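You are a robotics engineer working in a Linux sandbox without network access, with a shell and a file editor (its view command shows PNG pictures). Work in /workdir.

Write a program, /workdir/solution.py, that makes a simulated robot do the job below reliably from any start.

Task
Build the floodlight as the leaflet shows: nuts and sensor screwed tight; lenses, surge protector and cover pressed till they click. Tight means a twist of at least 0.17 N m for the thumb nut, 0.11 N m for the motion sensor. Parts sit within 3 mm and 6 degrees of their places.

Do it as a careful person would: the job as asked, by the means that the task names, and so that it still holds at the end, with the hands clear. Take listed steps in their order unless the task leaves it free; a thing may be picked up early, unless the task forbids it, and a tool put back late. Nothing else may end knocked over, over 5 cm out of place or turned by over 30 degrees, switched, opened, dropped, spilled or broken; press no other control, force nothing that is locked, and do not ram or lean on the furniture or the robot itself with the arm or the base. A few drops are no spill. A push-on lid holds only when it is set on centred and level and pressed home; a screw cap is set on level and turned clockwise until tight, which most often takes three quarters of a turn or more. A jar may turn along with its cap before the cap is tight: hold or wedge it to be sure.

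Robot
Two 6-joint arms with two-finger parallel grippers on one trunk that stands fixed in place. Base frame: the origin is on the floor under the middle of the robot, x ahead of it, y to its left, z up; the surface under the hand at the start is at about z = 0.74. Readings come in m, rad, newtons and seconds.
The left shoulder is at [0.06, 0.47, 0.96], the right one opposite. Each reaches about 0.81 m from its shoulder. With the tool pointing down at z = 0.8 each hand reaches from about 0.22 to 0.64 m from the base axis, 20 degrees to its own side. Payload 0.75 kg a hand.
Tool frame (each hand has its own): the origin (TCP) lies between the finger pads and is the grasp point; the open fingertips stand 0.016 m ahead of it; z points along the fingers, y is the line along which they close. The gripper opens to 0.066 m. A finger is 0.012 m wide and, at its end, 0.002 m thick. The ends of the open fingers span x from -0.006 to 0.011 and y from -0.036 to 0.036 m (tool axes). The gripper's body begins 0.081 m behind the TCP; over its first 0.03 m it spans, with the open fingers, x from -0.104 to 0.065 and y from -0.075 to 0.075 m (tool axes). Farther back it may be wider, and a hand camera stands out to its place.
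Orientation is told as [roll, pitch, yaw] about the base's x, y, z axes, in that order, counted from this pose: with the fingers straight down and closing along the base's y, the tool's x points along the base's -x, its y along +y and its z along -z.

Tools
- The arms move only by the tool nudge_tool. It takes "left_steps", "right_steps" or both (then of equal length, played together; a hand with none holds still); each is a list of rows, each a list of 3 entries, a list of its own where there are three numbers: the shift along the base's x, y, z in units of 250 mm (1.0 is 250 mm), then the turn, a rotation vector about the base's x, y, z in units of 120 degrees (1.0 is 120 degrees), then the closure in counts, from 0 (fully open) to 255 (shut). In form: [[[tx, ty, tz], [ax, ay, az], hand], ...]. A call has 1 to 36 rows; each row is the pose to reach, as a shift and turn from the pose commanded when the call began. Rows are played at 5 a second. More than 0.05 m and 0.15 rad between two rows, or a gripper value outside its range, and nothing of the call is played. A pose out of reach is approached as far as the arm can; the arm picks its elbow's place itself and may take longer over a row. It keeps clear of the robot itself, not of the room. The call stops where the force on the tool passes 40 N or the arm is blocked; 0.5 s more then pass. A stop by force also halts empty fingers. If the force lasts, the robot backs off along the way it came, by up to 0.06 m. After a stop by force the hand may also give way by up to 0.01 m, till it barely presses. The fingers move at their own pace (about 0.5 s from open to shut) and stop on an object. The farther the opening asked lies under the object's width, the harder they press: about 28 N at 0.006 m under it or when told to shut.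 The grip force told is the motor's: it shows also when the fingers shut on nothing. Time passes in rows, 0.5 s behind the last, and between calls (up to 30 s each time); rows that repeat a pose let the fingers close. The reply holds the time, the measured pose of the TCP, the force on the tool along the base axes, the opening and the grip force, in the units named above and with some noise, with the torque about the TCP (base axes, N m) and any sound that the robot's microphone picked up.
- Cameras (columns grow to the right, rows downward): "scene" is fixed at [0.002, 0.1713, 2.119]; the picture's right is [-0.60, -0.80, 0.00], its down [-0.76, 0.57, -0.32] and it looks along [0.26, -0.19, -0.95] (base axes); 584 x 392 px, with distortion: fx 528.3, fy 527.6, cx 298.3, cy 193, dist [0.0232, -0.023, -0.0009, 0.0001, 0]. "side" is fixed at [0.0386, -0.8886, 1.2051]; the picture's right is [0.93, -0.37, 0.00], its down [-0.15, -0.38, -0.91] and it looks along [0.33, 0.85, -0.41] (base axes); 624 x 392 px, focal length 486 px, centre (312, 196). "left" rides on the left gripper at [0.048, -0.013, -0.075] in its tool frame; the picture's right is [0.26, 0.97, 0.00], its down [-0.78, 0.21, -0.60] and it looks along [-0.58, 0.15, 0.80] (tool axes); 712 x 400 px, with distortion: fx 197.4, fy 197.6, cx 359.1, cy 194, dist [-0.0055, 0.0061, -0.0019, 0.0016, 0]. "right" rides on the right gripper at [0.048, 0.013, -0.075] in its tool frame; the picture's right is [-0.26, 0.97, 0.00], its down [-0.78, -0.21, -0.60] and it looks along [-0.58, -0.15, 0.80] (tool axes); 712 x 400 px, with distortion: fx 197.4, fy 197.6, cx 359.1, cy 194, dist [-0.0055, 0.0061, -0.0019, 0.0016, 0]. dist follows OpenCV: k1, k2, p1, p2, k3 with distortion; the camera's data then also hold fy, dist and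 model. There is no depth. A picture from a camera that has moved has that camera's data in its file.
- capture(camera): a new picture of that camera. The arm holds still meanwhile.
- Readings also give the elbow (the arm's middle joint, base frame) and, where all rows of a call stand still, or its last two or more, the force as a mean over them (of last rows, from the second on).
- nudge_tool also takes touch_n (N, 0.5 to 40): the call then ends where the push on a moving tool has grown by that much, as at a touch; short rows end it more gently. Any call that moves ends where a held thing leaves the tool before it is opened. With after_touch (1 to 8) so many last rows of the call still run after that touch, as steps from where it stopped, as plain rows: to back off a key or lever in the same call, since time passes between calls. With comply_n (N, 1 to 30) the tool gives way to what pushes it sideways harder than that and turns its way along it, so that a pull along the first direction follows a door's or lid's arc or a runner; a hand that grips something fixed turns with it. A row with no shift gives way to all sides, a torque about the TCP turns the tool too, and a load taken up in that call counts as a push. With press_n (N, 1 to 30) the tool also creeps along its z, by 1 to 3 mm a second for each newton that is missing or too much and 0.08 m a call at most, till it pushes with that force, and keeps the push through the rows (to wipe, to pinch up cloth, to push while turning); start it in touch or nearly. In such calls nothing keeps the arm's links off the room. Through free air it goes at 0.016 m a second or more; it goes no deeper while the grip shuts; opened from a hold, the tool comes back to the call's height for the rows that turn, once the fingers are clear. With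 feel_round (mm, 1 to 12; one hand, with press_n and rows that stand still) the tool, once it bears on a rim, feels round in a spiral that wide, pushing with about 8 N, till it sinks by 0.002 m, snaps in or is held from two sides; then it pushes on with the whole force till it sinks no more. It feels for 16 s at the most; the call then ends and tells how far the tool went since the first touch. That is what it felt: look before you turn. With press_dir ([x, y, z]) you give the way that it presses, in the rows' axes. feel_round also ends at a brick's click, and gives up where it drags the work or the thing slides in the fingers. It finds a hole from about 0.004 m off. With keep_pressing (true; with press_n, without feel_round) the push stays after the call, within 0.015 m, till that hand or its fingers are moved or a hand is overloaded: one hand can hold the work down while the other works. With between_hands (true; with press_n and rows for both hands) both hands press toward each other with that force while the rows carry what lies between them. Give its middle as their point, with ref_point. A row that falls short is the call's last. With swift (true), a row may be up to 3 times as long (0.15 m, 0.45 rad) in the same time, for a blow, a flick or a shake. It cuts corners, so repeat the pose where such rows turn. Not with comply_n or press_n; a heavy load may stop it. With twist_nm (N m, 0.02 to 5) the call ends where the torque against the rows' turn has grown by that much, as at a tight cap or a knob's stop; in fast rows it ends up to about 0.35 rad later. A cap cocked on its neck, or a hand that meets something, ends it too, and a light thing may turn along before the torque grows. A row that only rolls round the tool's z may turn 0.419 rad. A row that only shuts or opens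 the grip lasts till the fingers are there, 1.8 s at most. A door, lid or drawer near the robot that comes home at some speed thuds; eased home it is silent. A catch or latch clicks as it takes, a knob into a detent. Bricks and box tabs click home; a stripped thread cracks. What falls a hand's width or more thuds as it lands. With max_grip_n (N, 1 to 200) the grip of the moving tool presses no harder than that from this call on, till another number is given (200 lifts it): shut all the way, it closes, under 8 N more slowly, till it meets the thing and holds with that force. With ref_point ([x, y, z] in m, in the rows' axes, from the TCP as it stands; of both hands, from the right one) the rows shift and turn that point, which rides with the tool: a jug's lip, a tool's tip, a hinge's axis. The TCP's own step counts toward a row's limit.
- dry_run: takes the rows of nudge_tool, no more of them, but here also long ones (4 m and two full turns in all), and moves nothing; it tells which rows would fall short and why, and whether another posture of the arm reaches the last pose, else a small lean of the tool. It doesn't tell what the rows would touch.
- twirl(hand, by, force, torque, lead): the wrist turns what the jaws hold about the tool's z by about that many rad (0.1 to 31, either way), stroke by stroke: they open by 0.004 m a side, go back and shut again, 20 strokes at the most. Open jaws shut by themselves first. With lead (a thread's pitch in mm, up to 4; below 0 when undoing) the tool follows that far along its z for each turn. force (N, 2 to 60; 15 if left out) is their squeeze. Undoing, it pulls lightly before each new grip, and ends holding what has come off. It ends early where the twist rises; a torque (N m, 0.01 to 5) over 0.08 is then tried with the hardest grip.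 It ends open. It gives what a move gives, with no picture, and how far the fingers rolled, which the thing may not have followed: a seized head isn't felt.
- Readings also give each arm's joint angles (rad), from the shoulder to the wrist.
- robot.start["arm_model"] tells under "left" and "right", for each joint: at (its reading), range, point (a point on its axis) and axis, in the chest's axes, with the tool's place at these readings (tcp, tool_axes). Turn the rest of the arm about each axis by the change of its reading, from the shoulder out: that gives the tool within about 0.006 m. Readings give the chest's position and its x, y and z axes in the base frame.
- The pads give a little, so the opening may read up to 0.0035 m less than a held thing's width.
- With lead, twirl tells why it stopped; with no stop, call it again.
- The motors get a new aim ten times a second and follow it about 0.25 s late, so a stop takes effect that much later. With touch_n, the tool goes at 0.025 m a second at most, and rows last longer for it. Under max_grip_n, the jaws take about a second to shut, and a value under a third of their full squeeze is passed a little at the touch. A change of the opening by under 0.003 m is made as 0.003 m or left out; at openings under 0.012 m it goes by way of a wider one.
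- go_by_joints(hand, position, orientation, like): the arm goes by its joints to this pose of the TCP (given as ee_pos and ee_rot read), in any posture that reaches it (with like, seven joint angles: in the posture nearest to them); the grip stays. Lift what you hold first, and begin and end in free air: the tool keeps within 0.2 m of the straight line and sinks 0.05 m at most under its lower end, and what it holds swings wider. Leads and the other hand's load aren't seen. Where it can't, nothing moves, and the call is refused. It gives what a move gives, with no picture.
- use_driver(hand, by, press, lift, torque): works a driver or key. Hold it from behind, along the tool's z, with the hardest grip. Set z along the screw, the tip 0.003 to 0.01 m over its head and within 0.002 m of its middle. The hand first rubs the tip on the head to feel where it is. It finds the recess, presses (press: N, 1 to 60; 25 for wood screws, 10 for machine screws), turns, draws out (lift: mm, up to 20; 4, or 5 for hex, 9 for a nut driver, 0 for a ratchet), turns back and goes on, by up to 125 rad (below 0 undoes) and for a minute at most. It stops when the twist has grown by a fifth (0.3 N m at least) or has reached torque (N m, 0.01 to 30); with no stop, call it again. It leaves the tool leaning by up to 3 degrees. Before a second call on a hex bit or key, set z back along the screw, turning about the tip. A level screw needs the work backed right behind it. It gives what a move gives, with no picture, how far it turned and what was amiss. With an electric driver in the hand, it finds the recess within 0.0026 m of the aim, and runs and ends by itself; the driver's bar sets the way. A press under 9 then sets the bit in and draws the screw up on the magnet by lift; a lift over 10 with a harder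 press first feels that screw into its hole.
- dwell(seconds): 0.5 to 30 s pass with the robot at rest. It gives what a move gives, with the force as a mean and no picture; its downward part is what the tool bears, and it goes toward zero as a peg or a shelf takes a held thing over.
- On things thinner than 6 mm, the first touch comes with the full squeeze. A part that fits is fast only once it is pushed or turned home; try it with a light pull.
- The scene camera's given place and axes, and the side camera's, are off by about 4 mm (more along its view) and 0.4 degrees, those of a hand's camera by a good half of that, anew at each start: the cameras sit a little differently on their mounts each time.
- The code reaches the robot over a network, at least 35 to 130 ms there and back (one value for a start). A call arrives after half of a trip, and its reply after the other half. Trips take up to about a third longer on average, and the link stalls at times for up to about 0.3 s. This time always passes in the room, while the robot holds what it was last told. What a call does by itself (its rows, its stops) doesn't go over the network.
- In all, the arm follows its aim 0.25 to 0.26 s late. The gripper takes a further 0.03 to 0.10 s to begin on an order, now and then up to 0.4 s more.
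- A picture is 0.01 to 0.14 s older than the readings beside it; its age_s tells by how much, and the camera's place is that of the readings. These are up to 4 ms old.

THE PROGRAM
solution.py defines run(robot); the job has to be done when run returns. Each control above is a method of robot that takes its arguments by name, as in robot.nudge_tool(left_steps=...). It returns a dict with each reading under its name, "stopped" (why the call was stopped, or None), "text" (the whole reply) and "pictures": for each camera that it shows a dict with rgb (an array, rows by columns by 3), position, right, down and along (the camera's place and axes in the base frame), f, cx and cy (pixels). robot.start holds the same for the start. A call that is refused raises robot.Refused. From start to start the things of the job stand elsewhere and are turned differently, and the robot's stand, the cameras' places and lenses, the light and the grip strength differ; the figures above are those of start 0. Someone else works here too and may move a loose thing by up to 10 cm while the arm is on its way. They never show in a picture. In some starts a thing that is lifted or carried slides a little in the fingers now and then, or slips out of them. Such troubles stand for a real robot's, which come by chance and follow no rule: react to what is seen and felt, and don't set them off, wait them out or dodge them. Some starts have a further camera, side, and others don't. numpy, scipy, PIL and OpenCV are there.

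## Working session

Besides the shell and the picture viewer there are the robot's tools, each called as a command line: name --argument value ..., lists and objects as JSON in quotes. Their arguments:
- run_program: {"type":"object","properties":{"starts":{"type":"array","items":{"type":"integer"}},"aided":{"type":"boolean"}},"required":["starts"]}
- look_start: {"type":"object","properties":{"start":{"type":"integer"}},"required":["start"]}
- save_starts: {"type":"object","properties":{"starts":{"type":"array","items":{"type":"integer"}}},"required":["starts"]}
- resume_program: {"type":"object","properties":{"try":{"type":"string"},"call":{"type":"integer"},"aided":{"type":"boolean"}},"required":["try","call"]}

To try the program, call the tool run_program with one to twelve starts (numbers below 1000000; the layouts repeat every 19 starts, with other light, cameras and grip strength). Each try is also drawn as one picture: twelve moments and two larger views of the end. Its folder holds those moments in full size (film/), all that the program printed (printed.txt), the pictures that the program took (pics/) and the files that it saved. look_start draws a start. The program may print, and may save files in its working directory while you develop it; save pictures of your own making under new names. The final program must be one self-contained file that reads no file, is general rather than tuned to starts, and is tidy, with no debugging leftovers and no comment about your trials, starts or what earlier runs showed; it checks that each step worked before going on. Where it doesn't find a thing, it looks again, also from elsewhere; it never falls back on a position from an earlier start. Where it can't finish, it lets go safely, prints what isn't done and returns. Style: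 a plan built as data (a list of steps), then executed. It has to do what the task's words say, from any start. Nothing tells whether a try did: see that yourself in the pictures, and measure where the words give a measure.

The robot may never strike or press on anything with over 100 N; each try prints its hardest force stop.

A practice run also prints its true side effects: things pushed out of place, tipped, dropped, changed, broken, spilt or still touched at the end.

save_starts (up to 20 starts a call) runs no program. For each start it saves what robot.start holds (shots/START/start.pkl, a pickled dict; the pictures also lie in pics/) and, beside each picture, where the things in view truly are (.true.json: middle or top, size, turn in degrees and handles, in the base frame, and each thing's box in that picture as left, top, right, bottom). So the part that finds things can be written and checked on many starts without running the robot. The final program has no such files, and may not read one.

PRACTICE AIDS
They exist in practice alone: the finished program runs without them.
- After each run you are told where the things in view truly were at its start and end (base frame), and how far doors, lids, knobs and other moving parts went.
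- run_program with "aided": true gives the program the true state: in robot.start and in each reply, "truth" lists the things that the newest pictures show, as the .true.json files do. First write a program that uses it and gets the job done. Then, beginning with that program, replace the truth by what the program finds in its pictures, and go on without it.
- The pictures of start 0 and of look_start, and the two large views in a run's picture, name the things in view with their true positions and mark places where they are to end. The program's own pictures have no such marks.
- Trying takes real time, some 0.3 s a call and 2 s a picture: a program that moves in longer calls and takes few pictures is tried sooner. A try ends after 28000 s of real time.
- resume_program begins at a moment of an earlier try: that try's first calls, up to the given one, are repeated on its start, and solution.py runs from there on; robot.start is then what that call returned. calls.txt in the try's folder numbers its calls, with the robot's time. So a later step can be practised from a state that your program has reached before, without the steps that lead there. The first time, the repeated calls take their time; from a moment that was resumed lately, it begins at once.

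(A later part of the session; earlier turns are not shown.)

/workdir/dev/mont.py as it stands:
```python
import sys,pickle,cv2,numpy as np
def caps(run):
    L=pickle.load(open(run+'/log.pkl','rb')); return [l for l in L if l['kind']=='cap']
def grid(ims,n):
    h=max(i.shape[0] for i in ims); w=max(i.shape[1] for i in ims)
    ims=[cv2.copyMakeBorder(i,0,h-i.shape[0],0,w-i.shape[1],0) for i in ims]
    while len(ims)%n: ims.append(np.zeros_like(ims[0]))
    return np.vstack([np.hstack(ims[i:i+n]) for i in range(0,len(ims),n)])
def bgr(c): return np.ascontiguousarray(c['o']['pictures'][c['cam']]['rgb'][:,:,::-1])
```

View /workdir/v/a.png

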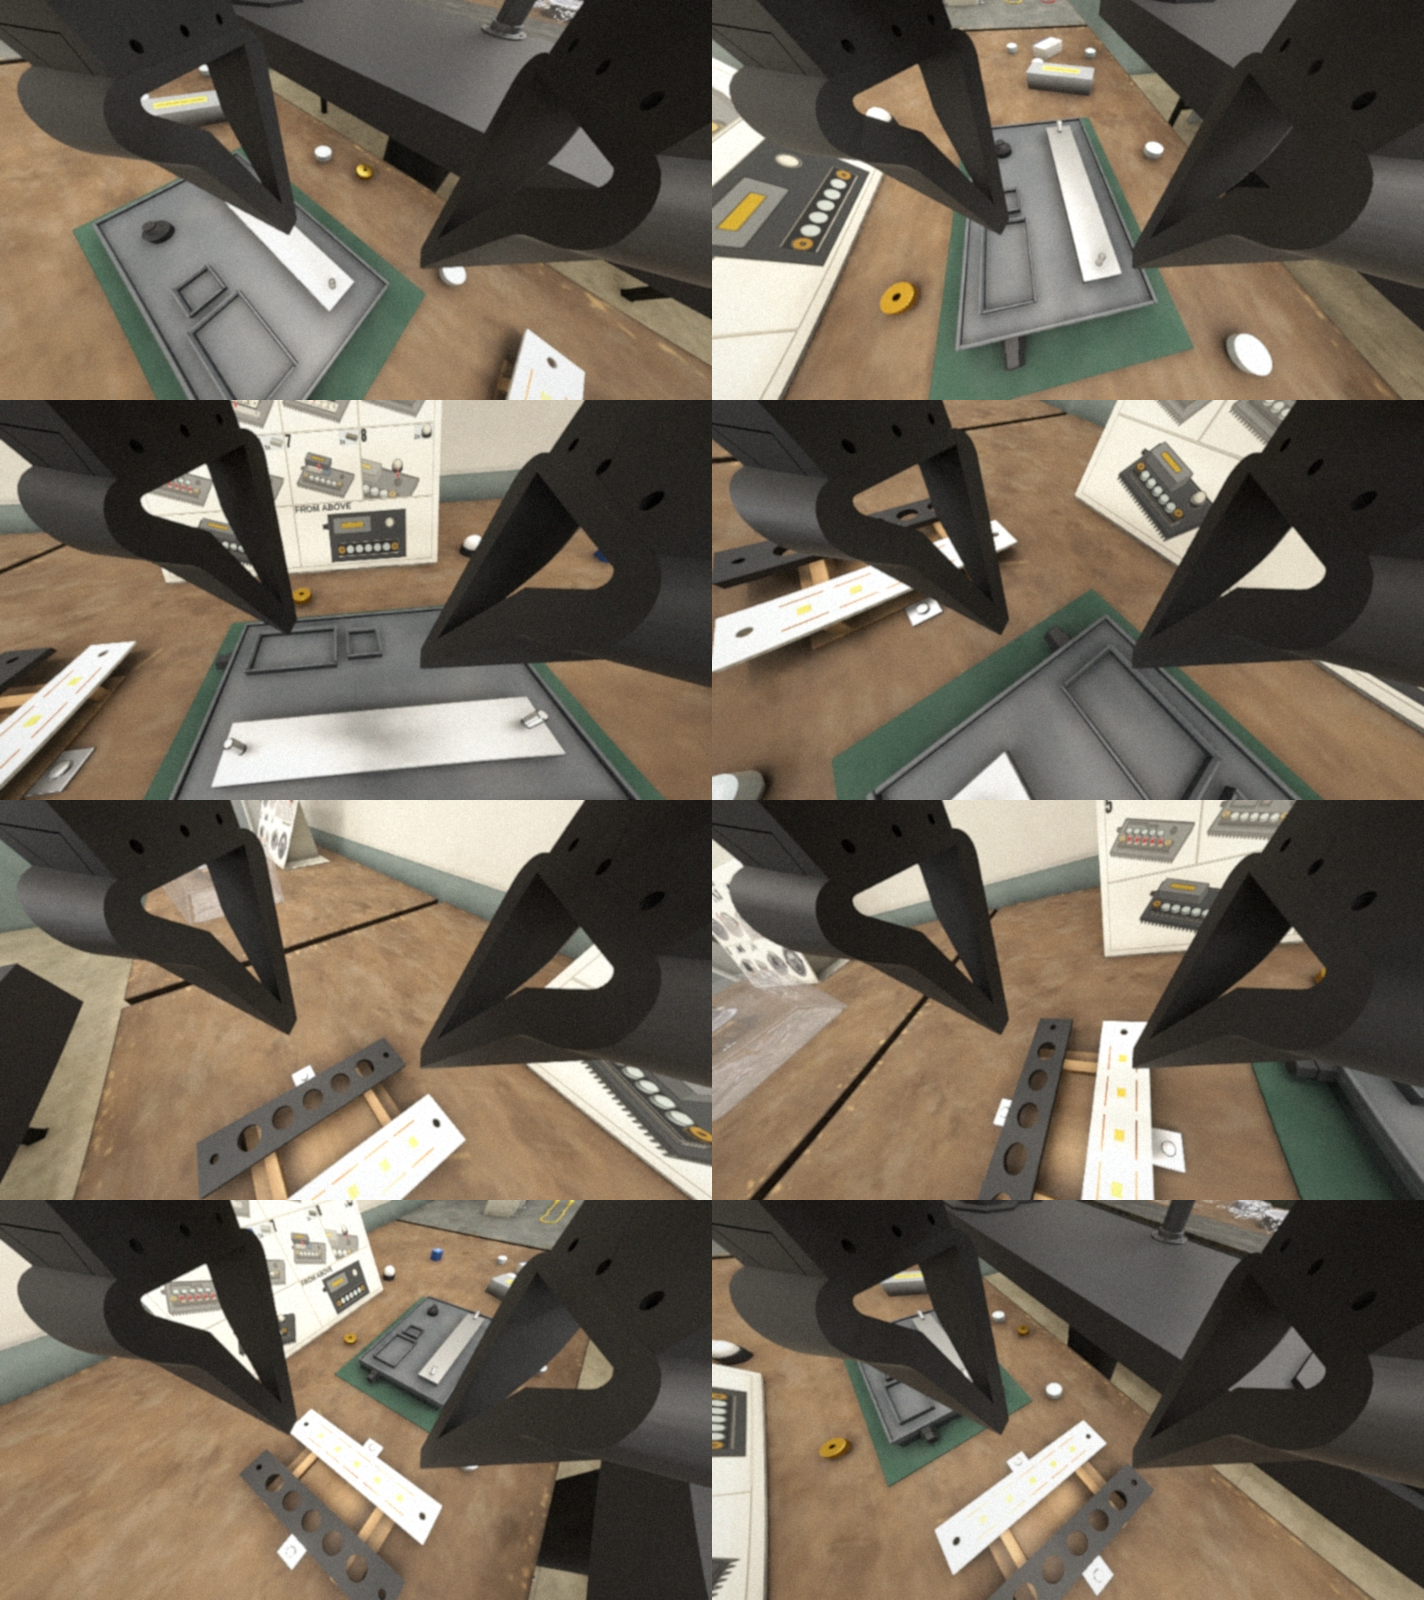

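```bash
cd /workdir; cat > dev/geo.py <<'EOF'
import numpy as np, cv2
from scipy.spatial.transform import Rotation as Rot
def rotv(v): return cv2.Rodrigues(np.asarray(v,float))[0]
def logr(R): return Rot.from_matrix(R).as_rotvec()
class Cam:
    def __init__(s,d):
        s.p=np.array(d['position'],float); s.R=Rot.from_matrix(np.array([d['right'],d['down'],d['along']]).T).as_matrix()
        s.f=np.array([d['f'],d.get('fy',d['f'])]); s.c=np.array([d['cx'],d['cy']]); s.k=np.array(d.get('dist',np.zeros(5)),float); s.rgb=d['rgb']
    def proj(s,X,p=None,R=None):
        Y=(np.asarray(X)-(s.p if p is None else p))@(s.R if R is None else R)
        z=np.maximum(Y[...,2],1e-3); x=np.clip(Y[...,0]/z,-3,3); y=np.clip(Y[...,1]/z,-3,3); r=x*x+y*y; k=s.k
        g=1+k[0]*r+k[1]*r*r
        return np.stack([x*g+2*k[2]*x*y+k[3]*(r+2*x*x),y*g+k[2]*(r+2*y*y)+2*k[3]*x*y],-1)*s.f+s.c
    def ortho(s,x0,x1,y0,y1,z,res):
        xs=np.arange(x1,x0,-res); ys=np.arange(y1,y0,-res); Y,X=np.meshgrid(ys,xs)
        uv=s.proj(np.stack([X,Y,X*0+z],-1)).astype(np.float32)
        return cv2.remap(s.rgb,uv[...,0],uv[...,1],cv2.INTER_CUBIC)[:,:,::-1].copy()
def gridlines(im,x0,x1,y0,y1,res,step=0.02):
    for x in np.arange(np.ceil(x0/step)*step,x1,step):
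        r=int(round((x1-x)/res)); cv2.putText(im,'%d'%round(x*1000),(0,r),0,.35,(0,255,255))
        for y in np.arange(np.ceil(y0/step)*step,y1,step):
            c=int(round((y1-y)/res)); cv2.circle(im,(c,r),1,(0,0,255),-1)
    for y in np.arange(np.ceil(y0/step)*step,y1,step):
        c=int(round((y1-y)/res)); cv2.putText(im,'%d'%round(y*1000),(c-8,10),0,.35,(0,255,255))
    return im
EOF
python3 -c "
import sys; sys.path.insert(0,'dev')
from mont import *
from geo import *
C=caps('runs/003_start0')
ims=[]
for i in (0,2,14,45,50,55):
    c=Cam(C[i]['o']['pictures'][C[i]['cam']]); b=(0.30,0.54,-0.18,0.17)
    ims.append(gridlines(c.ortho(*b,0.768,0.0005),*b,0.0005))
cv2.imwrite('v/a.png',grid(ims,2))
"
```

```text
(no output)
```

View /workdir/v/a.png

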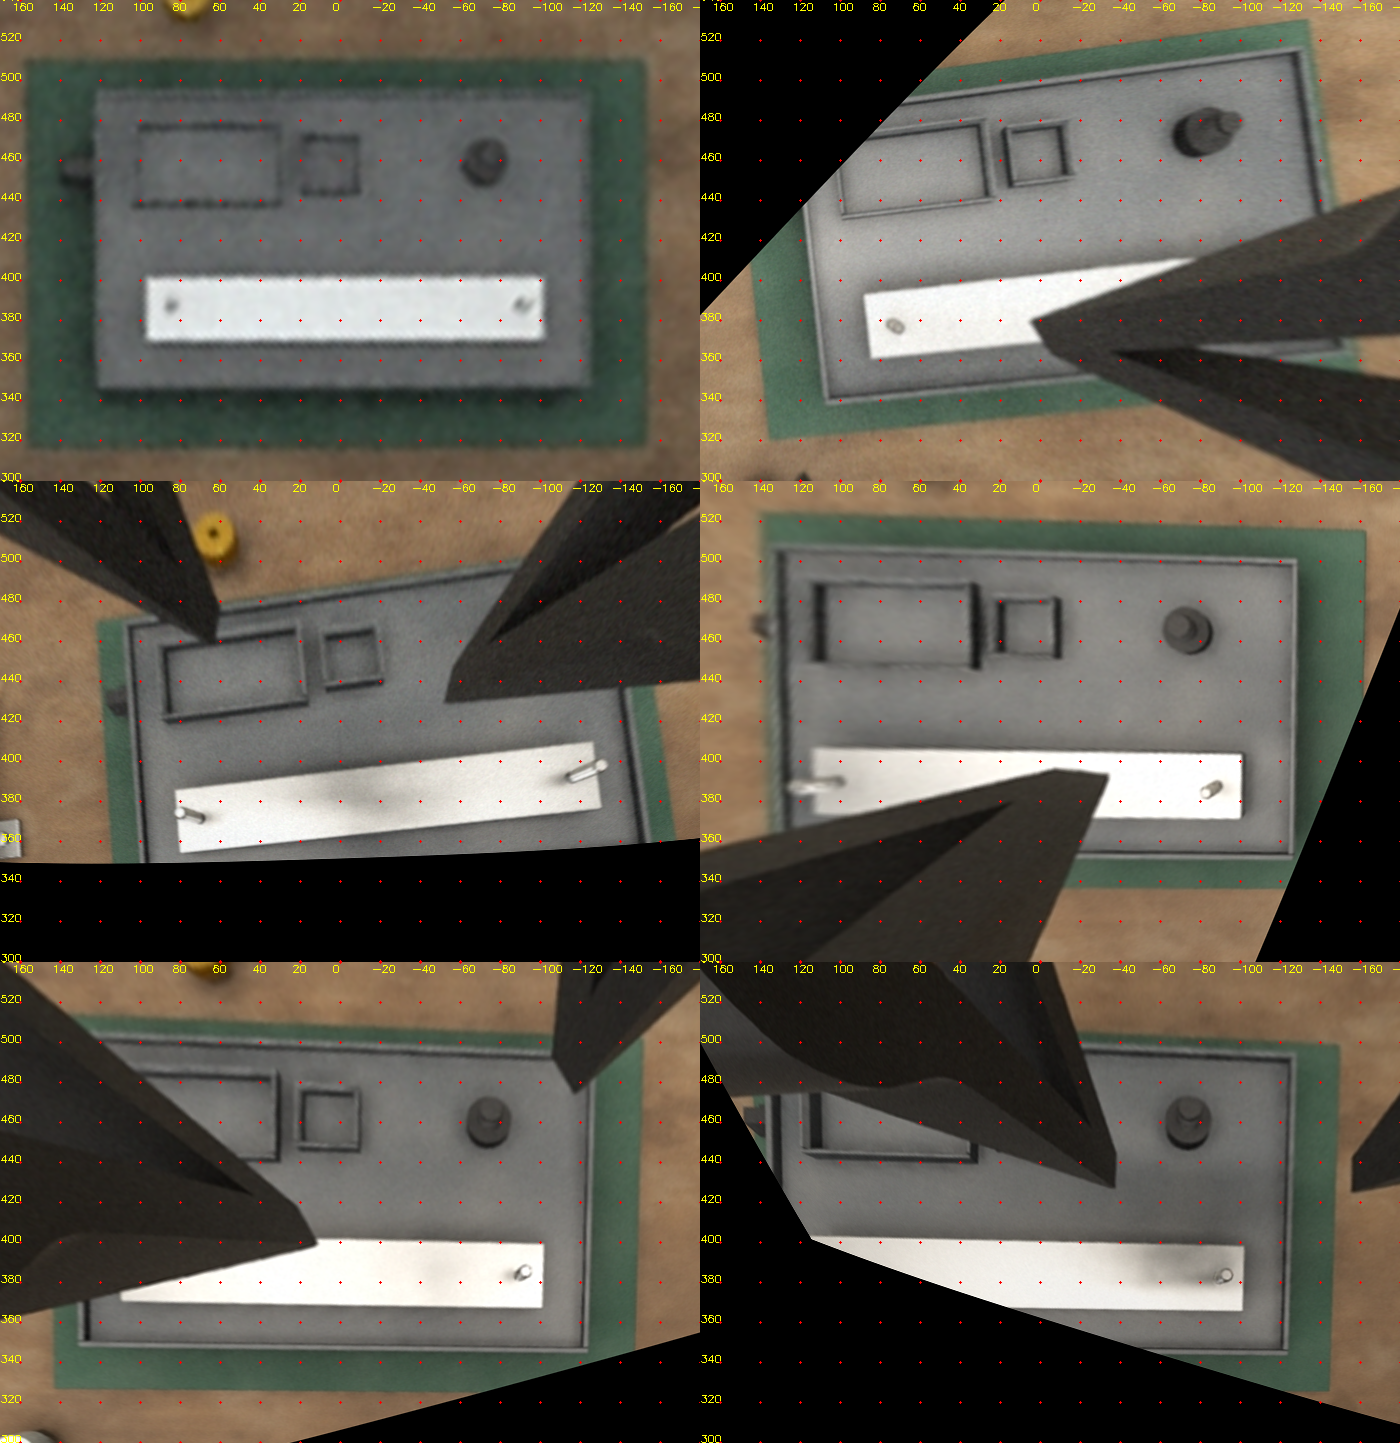

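```bash
cd /workdir; python3 -c "
import sys; sys.path.insert(0,'dev')
from mont import *
C=caps('runs/003_start0'); D=caps('runs/002_start0')
def z(c,x,y,w=178,h=120): return cv2.resize(bgr(c)[::-1,::-1][y:y+h,x:x+w],None,fx=4,fy=4,interpolation=cv2.INTER_CUBIC)
cv2.imwrite('v/a.png',grid([z(D[20],100,255),z(D[20],280,195),z(D[27],534,130),z(D[27],300,205,178,130),z(D[25],240,140),z(D[23],270,190)],2))
"
```

```text
(no output)
```

View /workdir/v/a.png

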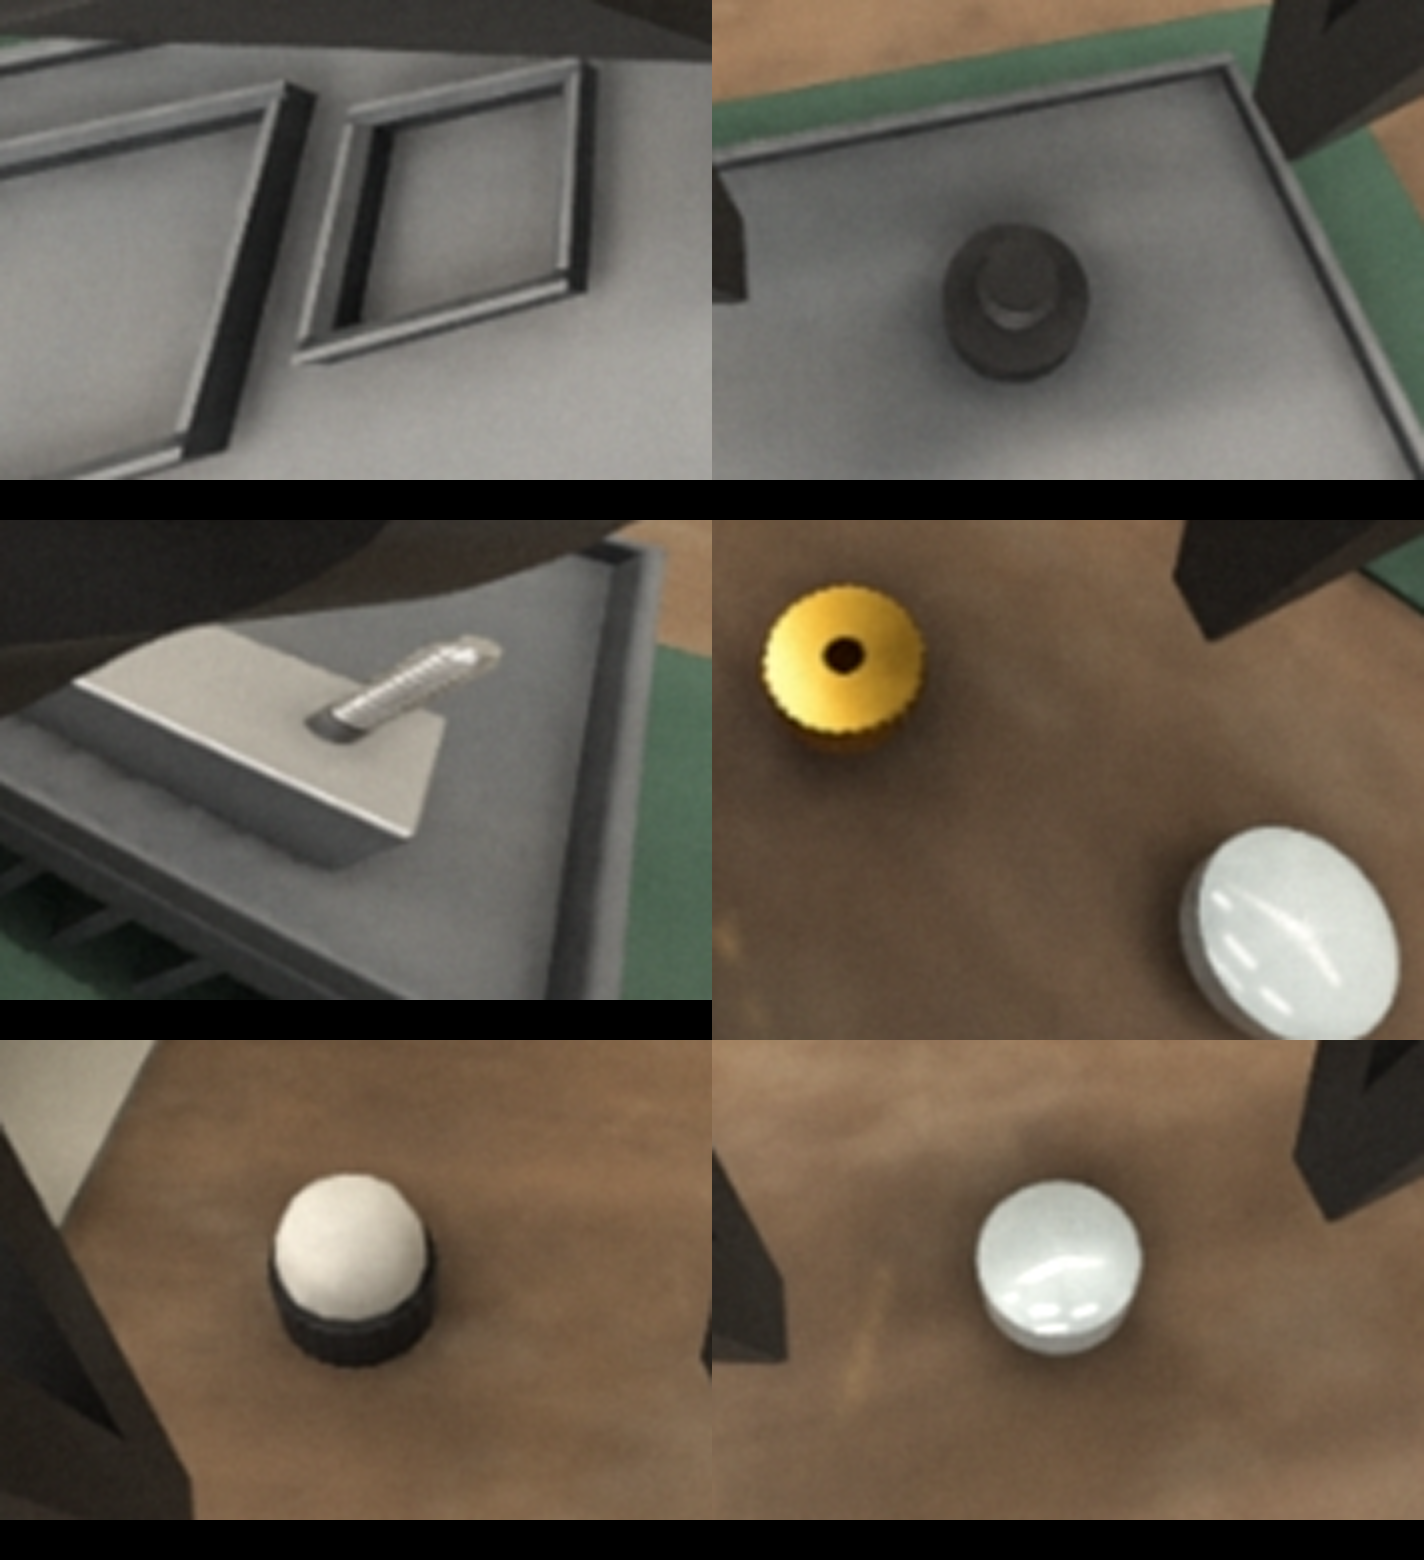

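```bash
cd /workdir; cat > dev/edge.py <<'EOF'
import numpy as np, cv2
from geo import *
# solids in mm: ('box',cx,cy,hx,hy,z0,z1,top,side,holes) / ('cyl',cx,cy,r,r,z0,z1,top,side,holes)
def box(cx,cy,hx,hy,z0,z1,top,side=None,holes=()): return ('box',cx,cy,hx,hy,z0,z1,np.array(top,float),np.array(top,float)*.5 if side is None else np.array(side,float),holes)
def cyl(cx,cy,r,z0,z1,top,side=None,holes=()): return ('cyl',)+box(cx,cy,r,r,z0,z1,top,side,holes)[1:]
def frame(cx,cy,hx,hy,w,z0,z1,top,side=None):
    return [box(cx+s*(hx-w/2),cy,w/2,hy,z0,z1,top,side) for s in (-1,1)]+[box(cx,cy+s*(hy-w/2),hx,w/2,z0,z1,top,side) for s in (-1,1)]
def cast(solids,o,D,bg):
    t=np.full(len(D),1e9); col=np.tile(np.array(bg,float),(len(D),1)); D=np.where(np.abs(D)<1e-9,1e-9,D)
    for k,cx,cy,hx,hy,z0,z1,top,side,holes in solids:
        a=(z0-o[2])/D[:,2]; b=(z1-o[2])/D[:,2]; tz0=np.minimum(a,b); tz1=np.maximum(a,b); oo=o[:2]-[cx,cy]
        if k=='box':
            a=(-np.array([hx,hy])-oo)/D[:,:2]; b=(np.array([hx,hy])-oo)/D[:,:2]; t0=np.minimum(a,b).max(1); t1=np.maximum(a,b).min(1)
        else:
            A=(D[:,:2]**2).sum(1); B=D[:,:2]@oo; q=B*B-A*(oo@oo-hx*hx); r=np.sqrt(np.maximum(q,0)); t0=np.where(q>0,(-B-r)/A,1e9); t1=(-B+r)/A
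        tin=np.maximum(t0,tz0); hit=(tin<=np.minimum(t1,tz1))&(tin>0)&(tin<t); flat=tz0>=t0
        for x,y,r in holes:
            inn=flat&(np.linalg.norm(o[:2]+D[:,:2]*tz0[:,None]-[x,y],axis=1)<r)
            hit&=~(inn&(np.linalg.norm(o[:2]+D[:,:2]*tz1[:,None]-[x,y],axis=1)<r)); flat=flat&~inn; tin=np.where(inn,tz1-0.5,tin)
        t[hit]=tin[hit]; col[hit]=np.where(flat[hit,None],top,side)
    return t,col
def curves(solids,o,ns):
    P=[];T=[];I=[]
    def line(a,b,n,i):
        a=np.array(a,float); b=np.array(b,float); s=(np.arange(n)+.5)/n; P.append(a+s[:,None]*(b-a)); T.append(np.tile((b-a)/(np.linalg.norm(b-a)+1e-9),(n,1))); I.append(np.full(n,i))
    def circ(x,y,r,z,n,i):
        a=np.arange(n)*2*np.pi/n; P.append(np.c_[x+r*np.cos(a),y+r*np.sin(a),a*0+z]); T.append(np.c_[-np.sin(a),np.cos(a),a*0]); I.append(np.full(n,i))
    for i,((k,cx,cy,hx,hy,z0,z1,top,side,holes),(nx,ny,nz)) in enumerate(zip(solids,ns)):
        for j,z in enumerate((z1,z0)):
            if j and not nz: continue
            for x,y,r in holes: circ(x,y,r,z,16,i*10+3+j)
            if k=='box':
                for s in (-1,1):
                    line((cx-hx,cy+s*hy,z),(cx+hx,cy+s*hy,z),nx,i*10+j); line((cx+s*hx,cy-hy,z),(cx+s*hx,cy+hy,z),ny,i*10+j)
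            else: circ(cx,cy,hx,z,max(12,nx*4),i*10+j)
        if k=='box': cs=[(cx+s*hx,cy+u*hy) for s in (-1,1) for u in (-1,1)]
        else:
            a=np.arctan2(o[1]-cy,o[0]-cx); b=np.arccos(min(1,hx/np.hypot(o[1]-cy,o[0]-cx))); cs=[(cx+hx*np.cos(a+s*b),cy+hx*np.sin(a+s*b)) for s in (-1,1)]
        for x,y in cs: line((x,y,z0),(x,y,z1),nz,i*10+2)
    return np.vstack(P),np.vstack(T),np.concatenate(I)
def counts(solids,step=3.): return [(int(2*s[3]/step),int(2*s[4]/step),int(np.ceil((s[6]-s[5]-0.5)/step))) for s in solids]
FEAT=np.array([[1/3,1/3,1/3],[1.2,-1.2,0],[.6,.6,-1.2]])
def visible(cam,solids,ns,p,R,mask,bg=(150,110,80)):
    """camera pose p (mm),R in the model's frame"""
    P,T,I=curves(solids,p,ns); uv=cam.proj(P,p,R); t=cam.proj(P+T*.1,p,R)-uv; ln=np.linalg.norm(t,axis=1); t/=ln[:,None]+1e-12; n=np.c_[-t[:,1],t[:,0]]
    h,w=cam.rgb.shape[:2]; ok=(uv[:,0]>4)&(uv[:,0]<w-5)&(uv[:,1]>4)&(uv[:,1]<h-5)&((P-p)@R[:,2]>10)
    ok[ok]&=~mask[uv[ok,1].astype(int),uv[ok,0].astype(int)]; idx=np.flatnonzero(ok)
    D=P[idx]-p; d=np.linalg.norm(D,axis=1); D/=d[:,None]; N=np.cross(D,T[idx]); N/=np.linalg.norm(N,axis=1)[:,None]+1e-12
    N*=np.sign(((cam.proj(P[idx]+N*.1,p,R)-uv[idx])*n[idx]).sum(1))[:,None]
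    ta,ca=cast(solids,p,D+N*3e-4,bg); tb,cb=cast(solids,p,D-N*3e-4,bg)
    e=(ca-cb)@FEAT.T; m=np.linalg.norm(e,axis=1); k=(np.minimum(ta,tb)>d-0.8)&(m>8); idx=idx[k]
    return dict(idx=idx,P=P[idx],uv=uv[idx],n=n[idx],t=t[idx],e=e[k]/m[k,None],m=m[k],I=I[idx],ca=ca[k],cb=cb[k])
def samp(im,uv):
    s=uv.shape[:-1]; u=uv.reshape(s[0],-1,2).astype(np.float32)
    return cv2.remap(im,u[...,0],u[...,1],cv2.INTER_LINEAR,borderMode=cv2.BORDER_REPLICATE).reshape(s+im.shape[2:])
def profiles(F,v,r):
    s=np.arange(-r-1,r+1.01,.5); uv=v['uv'][:,None,None]+v['n'][:,None,None]*s[:,None,None]+v['t'][:,None,None]*np.array([-1.5,-.5,.5,1.5])[:,None]
    pr=np.einsum('nsc,nc->ns',samp(F,uv).mean(2),v['e'])
    return s[2:-2],(pr[:,4:]-pr[:,:-4]+pr[:,3:-1]-pr[:,1:-3])/3
def measure(F,v,r):
    s,g=profiles(F,v,r); pk=(g[:,1:-1]>=g[:,:-2])&(g[:,1:-1]>g[:,2:])
    sc=np.where(pk,g[:,1:-1]*np.exp(-.5*(s[1:-1]/r*1.5)**2),0); j=sc.argmax(1)+1; i=np.arange(len(g))
    a,b,c=g[i,j-1],g[i,j],g[i,j+1]; off=s[j]+.25*np.clip((a-c)/np.minimum(a-2*b+c,-1e-6),-1,1)
    return off,np.where(sc.max(1)>0,b,0)
EOF
cat > dev/ba1.py <<'EOF'
import sys,pickle; sys.path.insert(0,'dev')
from mont import *
from edge import *
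from scipy.optimize import least_squares
PAR=dict(mx=0,my=0,mhx=100,mhy=155,mz=3,rimz=26,rimw=3,fz=22,lowz=18,px=-35,py=0,phx=16,phy=100,pz=30,sy=86,sr=3,sz=46,
 dx=38,dy=66,dhx=21.5,dhy=38.5,dw=2.5,dz=28,qx=38,qy=5,qh=15,qw=2.5,qz=28,bx=38,by=-72,br=11,bz=26,br2=6,bz2=36,
 Bx=-30,By=253,Bhx=100,Bhy=22,Bz=19,Bh=86,Br=4,Px=-30,Py=329,Phx=100,Phy=20,Pz=22,Ph=86,Pr=3.5,Lp=28,Lr=9)
def model(d):
    g=type('G',(),d); G=(115,115,115); W=(135,135,135); S=(55,55,55)
    return ([box(g.mx,g.my,g.mhx,g.mhy,g.mz-.1,g.mz,(65,100,75),(65,100,75)),box(0,0,75,125,g.lowz,g.fz,G,S),box(g.px,g.py,g.phx,g.phy,g.fz,g.pz,(230,230,230),(90,90,90))]
      +frame(0,0,75,125,g.rimw,g.fz,g.rimz,W,S)+frame(g.dx,g.dy,g.dhx,g.dhy,g.dw,g.fz,g.dz,W,S)+frame(g.qx,g.qy,g.qh,g.qh,g.qw,g.fz,g.qz,W,S)
      +[cyl(g.bx,g.by,g.br,g.fz,g.bz,(45,45,45),(40,40,40)),cyl(g.bx,g.by,g.br2,g.bz,g.bz2,(45,45,45),(45,45,45))]
      +[cyl(g.px,g.py+s*g.sy,g.sr,g.pz,g.sz,(150,150,150),(150,150,150)) for s in (-1,1)]+[box(0,0,74.9,124.9,3,g.lowz,S,(55,60,55))]
      +[box(g.Bx,g.By,g.Bhx,g.Bhy,g.Bz-3,g.Bz,(240,240,240),(170,170,170),[(g.Bx+s*g.Bh,g.By,g.Br) for s in (-1,1)]),
        box(g.Px,g.Py,g.Phx,g.Phy,g.Pz-6,g.Pz,(70,70,70),(30,30,30),[(g.Px+s*g.Ph,g.Py,g.Pr) for s in (-1,1)]+[(g.Px+s*g.Lp,g.Py,g.Lr) for s in range(-2,3)])])
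O=np.array([0.422,-0.001,0.74])
def fmask(C,n):
    st=np.array([bgr(c) for c in C if c['cam']==n]).astype(float); m=(np.median(st.max(3),0)<75)&(np.percentile(st[...,2]-st[...,0],85,axis=0)<17); m[:125]=0
    m=cv2.morphologyEx(m.astype(np.uint8),cv2.MORPH_OPEN,np.ones((3,3))); m[130:,:90]=1; m[150:,640:]=1; m[215:,:250]=1; m[215:,470:]=1
    return cv2.dilate(m,np.ones((11,11)))>0
def coarse(cam,F,v,p,R,rng):
    mu=np.zeros(6); S=np.diag([10,10,8,.04,.04,.07])**2; k=rng.permutation(len(v['P']))[:250]
    for sig in (7,6,5,4,3,2.5,2,1.5):
        B=cv2.GaussianBlur(F,(0,0),sig); gx=cv2.Sobel(B,cv2.CV_32F,1,0)*sig/8; gy=cv2.Sobel(B,cv2.CV_32F,0,1)*sig/8
        X=rng.multivariate_normal(mu,S,800); Rs=Rot.from_rotvec(X[:,3:]).as_matrix()@R
        uv=cam.proj(v['P'][k][None],(p+X[:,:3])[:,None],Rs)
        g=((samp(gx,uv)*v['n'][k,0,None]+samp(gy,uv)*v['n'][k,1,None])*v['e'][k]).sum(2)
        sc=np.tanh(g/12).sum(1); el=X[np.argsort(-sc)[:50]]; mu=el.mean(0); S=np.cov(el.T)*1.3
    return p+mu[:3],rotv(mu[3:])@R
def refine(cam,F,sol,ns,p,R,mask,rs=(5,4,3,2,2)):
    for r in rs:
        v=visible(cam,sol,ns,p,R,mask); off,st=measure(F,v,r); w0=np.clip(st/10,0,1)**2
        J=np.array([((cam.proj(v['P'],p+d[:3],rotv(d[3:])@R)-v['uv'])*v['n']).sum(1)/1e-5 for d in np.eye(6)*1e-5]).T; x=np.zeros(6)
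        for it in range(8):
            w=w0/(1+((off-J@x)/(r/4))**2); x=np.linalg.solve(J.T@(J*w[:,None])+np.diag([.01]*3+[400]*3),J.T@(w*off))
        p=p+x[:3]; R=rotv(x[3:])@R
    return p,R,v,off-J@x,st
def draw(cam,v,res,st,sc=2):
    im=cv2.resize(cam.rgb[:,:,::-1],None,fx=sc,fy=sc,interpolation=cv2.INTER_CUBIC)
    for (x,y),r,s in zip(v['uv'],res,st): cv2.circle(im,(int((x+.5)*sc),int((y+.5)*sc)),1,(0,255,0) if abs(r)<.7 and s>2 else (0,0,255),-1)
    return im[::-1,::-1]
if __name__=='__main__':
    C=[c for c in caps('runs/003_start0') if c['cam']!='scene']; M={n:fmask(C,n) for n in ('left','right')}
    sol=model(PAR); ns=counts(sol); out=[]; ims=[]; rng=np.random.default_rng(0)
    for i,c in enumerate(C):
        cam=Cam(c['o']['pictures'][c['cam']]); F=(cam.rgb@FEAT.T).astype(np.float32); p=(cam.p-O)*1000; R=cam.R
        if c['cam']=='left': R=rotv([0,0,-.09])@R
        v=visible(cam,sol,ns,p,R,M[c['cam']]); k=np.isin(v['I']//10,[0,2,20,21])&(v['I']%10==0); v={a:b[k] for a,b in v.items()}
        p,R=coarse(cam,F,v,p,R,rng); p,R,v,res,st=refine(cam,F,sol,ns,p,R,M[c['cam']])
        q=np.mean((abs(res)<1)&(st>2)); print(i,c['cam'],np.round(p-(cam.p-O)*1000,1),np.round(np.degrees(logr(R@cam.R.T)),1),'%.2f'%q)
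        out.append((p,R,q)); ims.append(draw(cam,v,res,st,1))
    pickle.dump((out,M),open('v/ba1.pkl','wb')); cv2.imwrite('v/a.png',grid([ims[i] for i in (1,13,29,32,44,49)],2))
EOF
time python3 dev/ba1.py | awk 'NR%3==0'
```

```text
2 left [ 4.  -0.9 -4.4] [ 1.6 -0.8 -5.3] 0.55
5 left [ 7. -0.  1.] [ 3.2 -1.5 -5.4] 0.73
8 left [ 7.8  3.  -0.2] [ 2.4 -0.7 -5.6] 0.63
11 left [ 7.6 13.7 -5.9] [ 1.4 -1.4 -5.9] 0.58
14 left [ 0.7 11.  -6. ] [ 2.4 -2.1 -7. ] 0.50
17 left [-0.7  9.8 -8. ] [ 2.7 -2.3 -4.9] 0.59
20 left [-8.  14.7 -4.6] [ 1.6 -2.6 -7.2] 0.59
23 left [-9.3 11.9 -6.4] [ 2.1 -3.  -6.1] 0.63
26 left [-5.1 -0.9 -4.4] [ 4.1 -0.6 -7. ] 0.74
29 left [ 2.7  0.3 -2.6] [ 4.4  0.1 -6.7] 0.71
32 left [ 3.5 -2.  -2.6] [ 3.8 -1.8 -6.3] 0.63
35 left [  2.8 -10.4   1.7] [ 3.7 -1.4 -6.7] 0.71
38 right [11.6  7.  -8.6] [-1.7  5.3  0.4] 0.63
41 right [ 1.9  6.3 -1.7] [-2.4  1.5  1. ] 0.69
44 right [ 3.6  9.9 -1.4] [-2.3  1.8  0.9] 0.72
47 right [ 4.4  3.5 -4.9] [-1.7  0.6  1.3] 0.69
50 right [ 3.5  6.8 -9.8] [-1.3  0.2  1.3] 0.59
53 right [ 4.3 -2.3 -7. ] [-0.7  0.4  1.6] 0.69
56 right [ 4.9 -0.5 -5.1] [-1.6  0.7  0.9] 0.76
59 right [ 6.5  3.5 -4.8] [-2.5  2.   0.8] 0.71
real	0m24.397s
user	0m24.628s
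sys	0m0.976s
```

View /workdir/v/a.png

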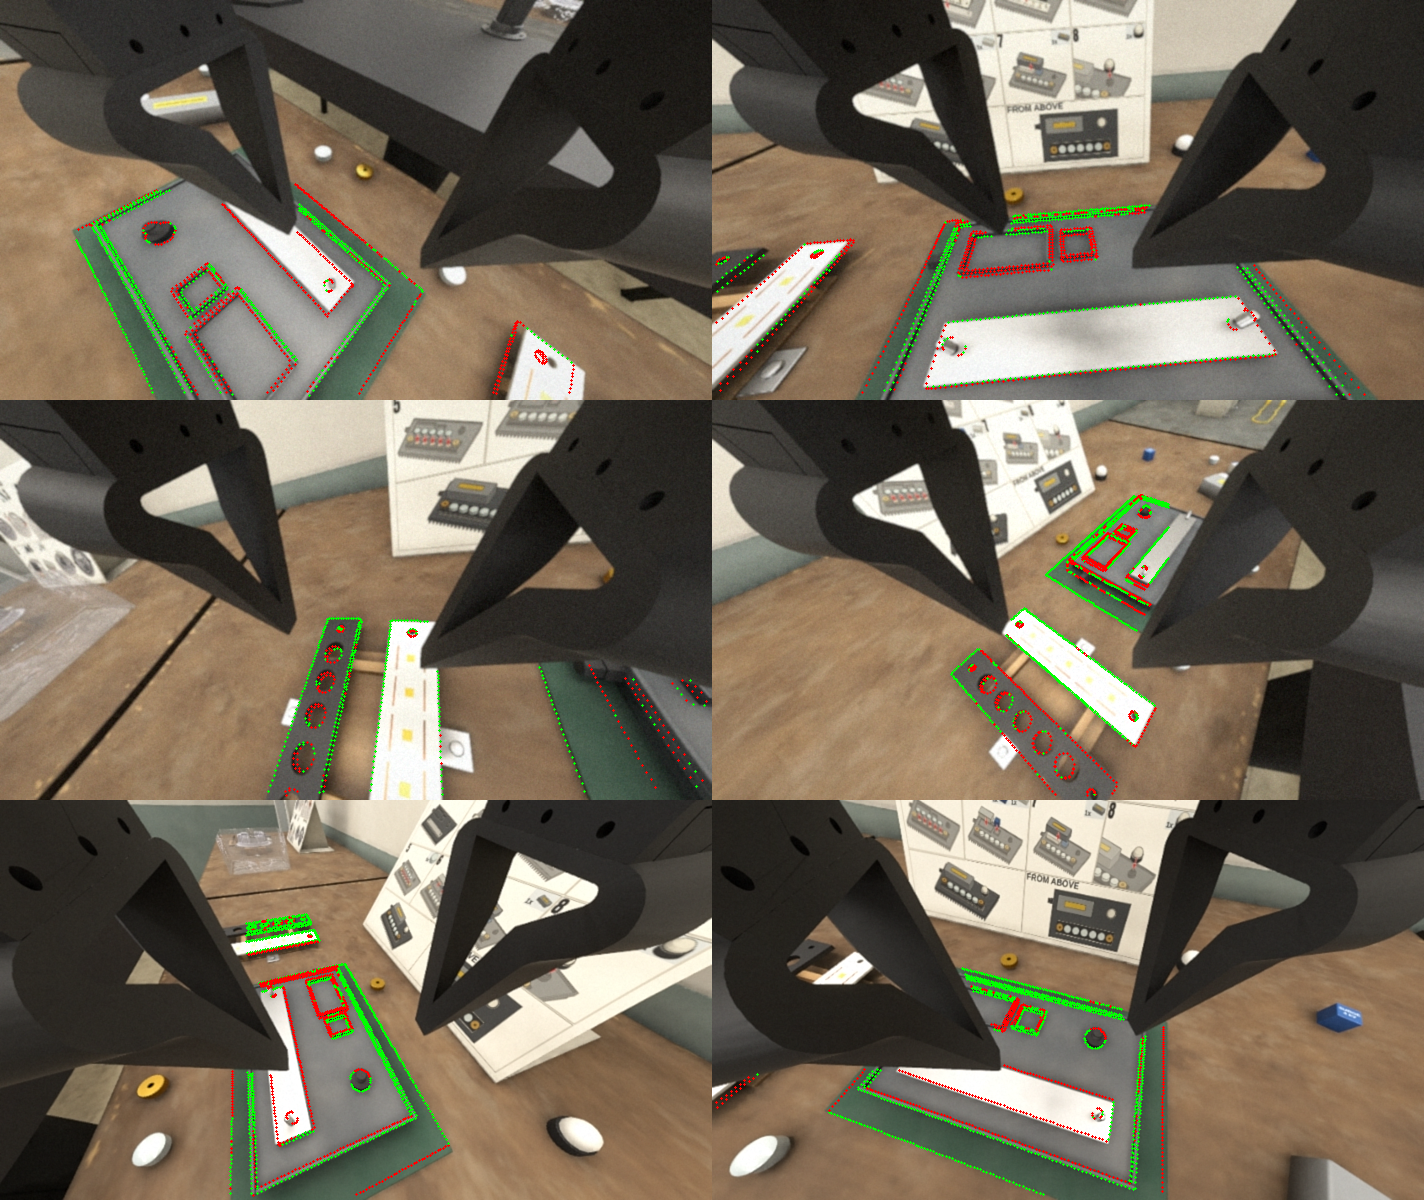

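```bash
cd /workdir; cat > dev/ba2.py <<'EOF'
from ba1 import *
C=[c for c in caps('runs/003_start0') if c['cam']!='scene']; out,M=pickle.load(open('v/ba1.pkl','rb'))
par=dict(PAR); ns=counts(model(par)); free=[k for k in par if k not in ('mz','Bz','Bhx','Phx','Pz')]
cams=[Cam(c['o']['pictures'][c['cam']]) for c in C]; poses=[o[:2] for o in out]
FF=lambda cam:((255*(cam.rgb/255.)**float(sys.argv[1]))@FEAT.T).astype(np.float32)
for r in (5,5,4,4,3,3,3,2,2,2):
    sol=model(par); sols=[model(dict(par,**{k:par[k]+.01})) for k in free]; data=[]
    for i,(c,cam) in enumerate(zip(C,cams)):
        p,R=poses[i]; v=visible(cam,sol,ns,p,R,M[c['cam']]); off,st=measure(FF(cam),v,r); w0=np.clip(st/10,0,1)**2*np.minimum(1,(150/np.linalg.norm(v['P']-p,axis=1))**3)
        J=np.array([((cam.proj(v['P'],p+d[:3],rotv(d[3:])@R)-v['uv'])*v['n']).sum(1)/1e-5 for d in np.eye(6)*1e-5]).T
        K=np.array([-((curves(s,p,ns)[0][v['idx']]-v['P'])*J[:,:3]).sum(1)/.01 for s in sols]).T if i==0 or True else 0
        data.append((J,K,off,w0))
    xs=[np.zeros(6)]*len(C); y=np.zeros(len(free))
    for it in range(10):
        H=np.eye(len(free))*.5; b=np.zeros(len(free)); keep=[]
        for (J,K,off,w0),x in zip(data,xs):
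            w=w0/(1+((off-J@x-K@y)/(r/4))**2); A=np.linalg.inv(J.T@(J*w[:,None])+np.diag([.01]*3+[400]*3)); B=J.T@(K*w[:,None]); g=J.T@(w*off)
            H+=K.T@(K*w[:,None])-B.T@A@B; b+=K.T@(w*off)-B.T@A@g; keep.append((A,B,g))
        y=np.linalg.solve(H,b); xs=[A@(g-B@y) for A,B,g in keep]
    poses=[(p+x[:3],rotv(x[3:])@R) for (p,R),x in zip(poses,xs)]
    for k,d in zip(free,y): par[k]+=d
    qs=[np.average(abs(off-J@x-K@y)<.6,weights=w0) for (J,K,off,w0),x in zip(data,xs)]; print(r,np.mean(qs),np.min(qs))
print({k:round(float(v),2) for k,v in par.items()}); print(np.round(qs,2))
pickle.dump((par,poses,qs),open('v/ba2.pkl','wb'))
EOF
time PYTHONPATH=dev python3 dev/ba2.py 1.0
```

```text
Traceback (most recent call last):
  File "/workdir/dev/ba2.py", line 1, in <module>
    from ba1 import *
  File "/workdir/dev/ba1.py", line 2, in <module>
    from mont import *
  File "/workdir/dev/mont.py", line 1, in <module>
    import sys,pickle,cv2,numpy as np
ModuleNotFoundError: No module named 'cv2'

real	0m0.039s
user	0m0.038s
sys	0m0.000s
```

```bash
cd /workdir; time python3 dev/ba2.py 1.0
```

```text
5 0.8119078360025606 0.6357438878407871
5 0.8234464958261837 0.6491177640613538
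4 0.8425550692768087 0.7088173631022651
4 0.8428456782151331 0.7178198055280107
3 0.852650588819389 0.7285181488956205
3 0.8527311470758138 0.7276001466237786
3 0.853147734494978 0.7312094448461721
2 0.8632796319212164 0.7116326850431028
2 0.8683346544936609 0.7107488831813961
2 0.8716348471296946 0.722306328206099
{'mx': 0.06, 'my': -0.22, 'mhx': 99.99, 'mhy': 160.07, 'mz': 3.0, 'rimz': 27.17, 'rimw': 2.53, 'fz': 22.84, 'lowz': 18.0, 'px': -37.08, 'py': 0.04, 'phx': 15.72, 'phy': 99.82, 'pz': 32.97, 'sy': 88.23, 'sr': 2.88, 'sz': 49.56, 'dx': 37.99, 'dy': 68.32, 'dhx': 20.59, 'dhy': 37.84, 'dw': 1.74, 'dz': 28.8, 'qx': 38.2, 'qy': 6.15, 'qh': 14.97, 'qw': 2.38, 'qz': 29.64, 'bx': 38.33, 'by': -72.16, 'br': 10.83, 'bz': 31.45, 'br2': 4.99, 'bz2': 40.12, 'Bx': -29.96, 'By': 262.02, 'Bhx': 100.0, 'Bhy': 22.26, 'Bz': 19.0, 'Bh': 88.01, 'Br': 3.23, 'Px': -30.14, 'Py': 338.07, 'Phx': 100.0, 'Phy': 20.01, 'Pz': 22.0, 'Ph': 88.11, 'Pr': 3.04, 'Lp': 29.9, 'Lr': 9.99}
[0.82 0.85 0.75 0.72 0.85 0.81 0.9  0.84 0.87 0.87 0.83 0.82 0.92 0.87
 0.85 0.74 0.88 0.93 0.86 0.86 0.86 0.83 0.77 0.87 0.79 0.83 0.92 0.87
 0.9  0.91 0.91 0.89 0.86 0.83 0.76 0.83 0.86 0.89 0.97 0.88 0.85 0.89
 0.87 0.92 0.9  0.77 0.91 0.92 0.96 0.97 0.86 0.88 0.97 0.93 0.94 0.89
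 0.93 0.94 0.83 0.96 0.88 0.98]
real	2m12.019s
user	2m13.326s
sys	0m1.788s
```

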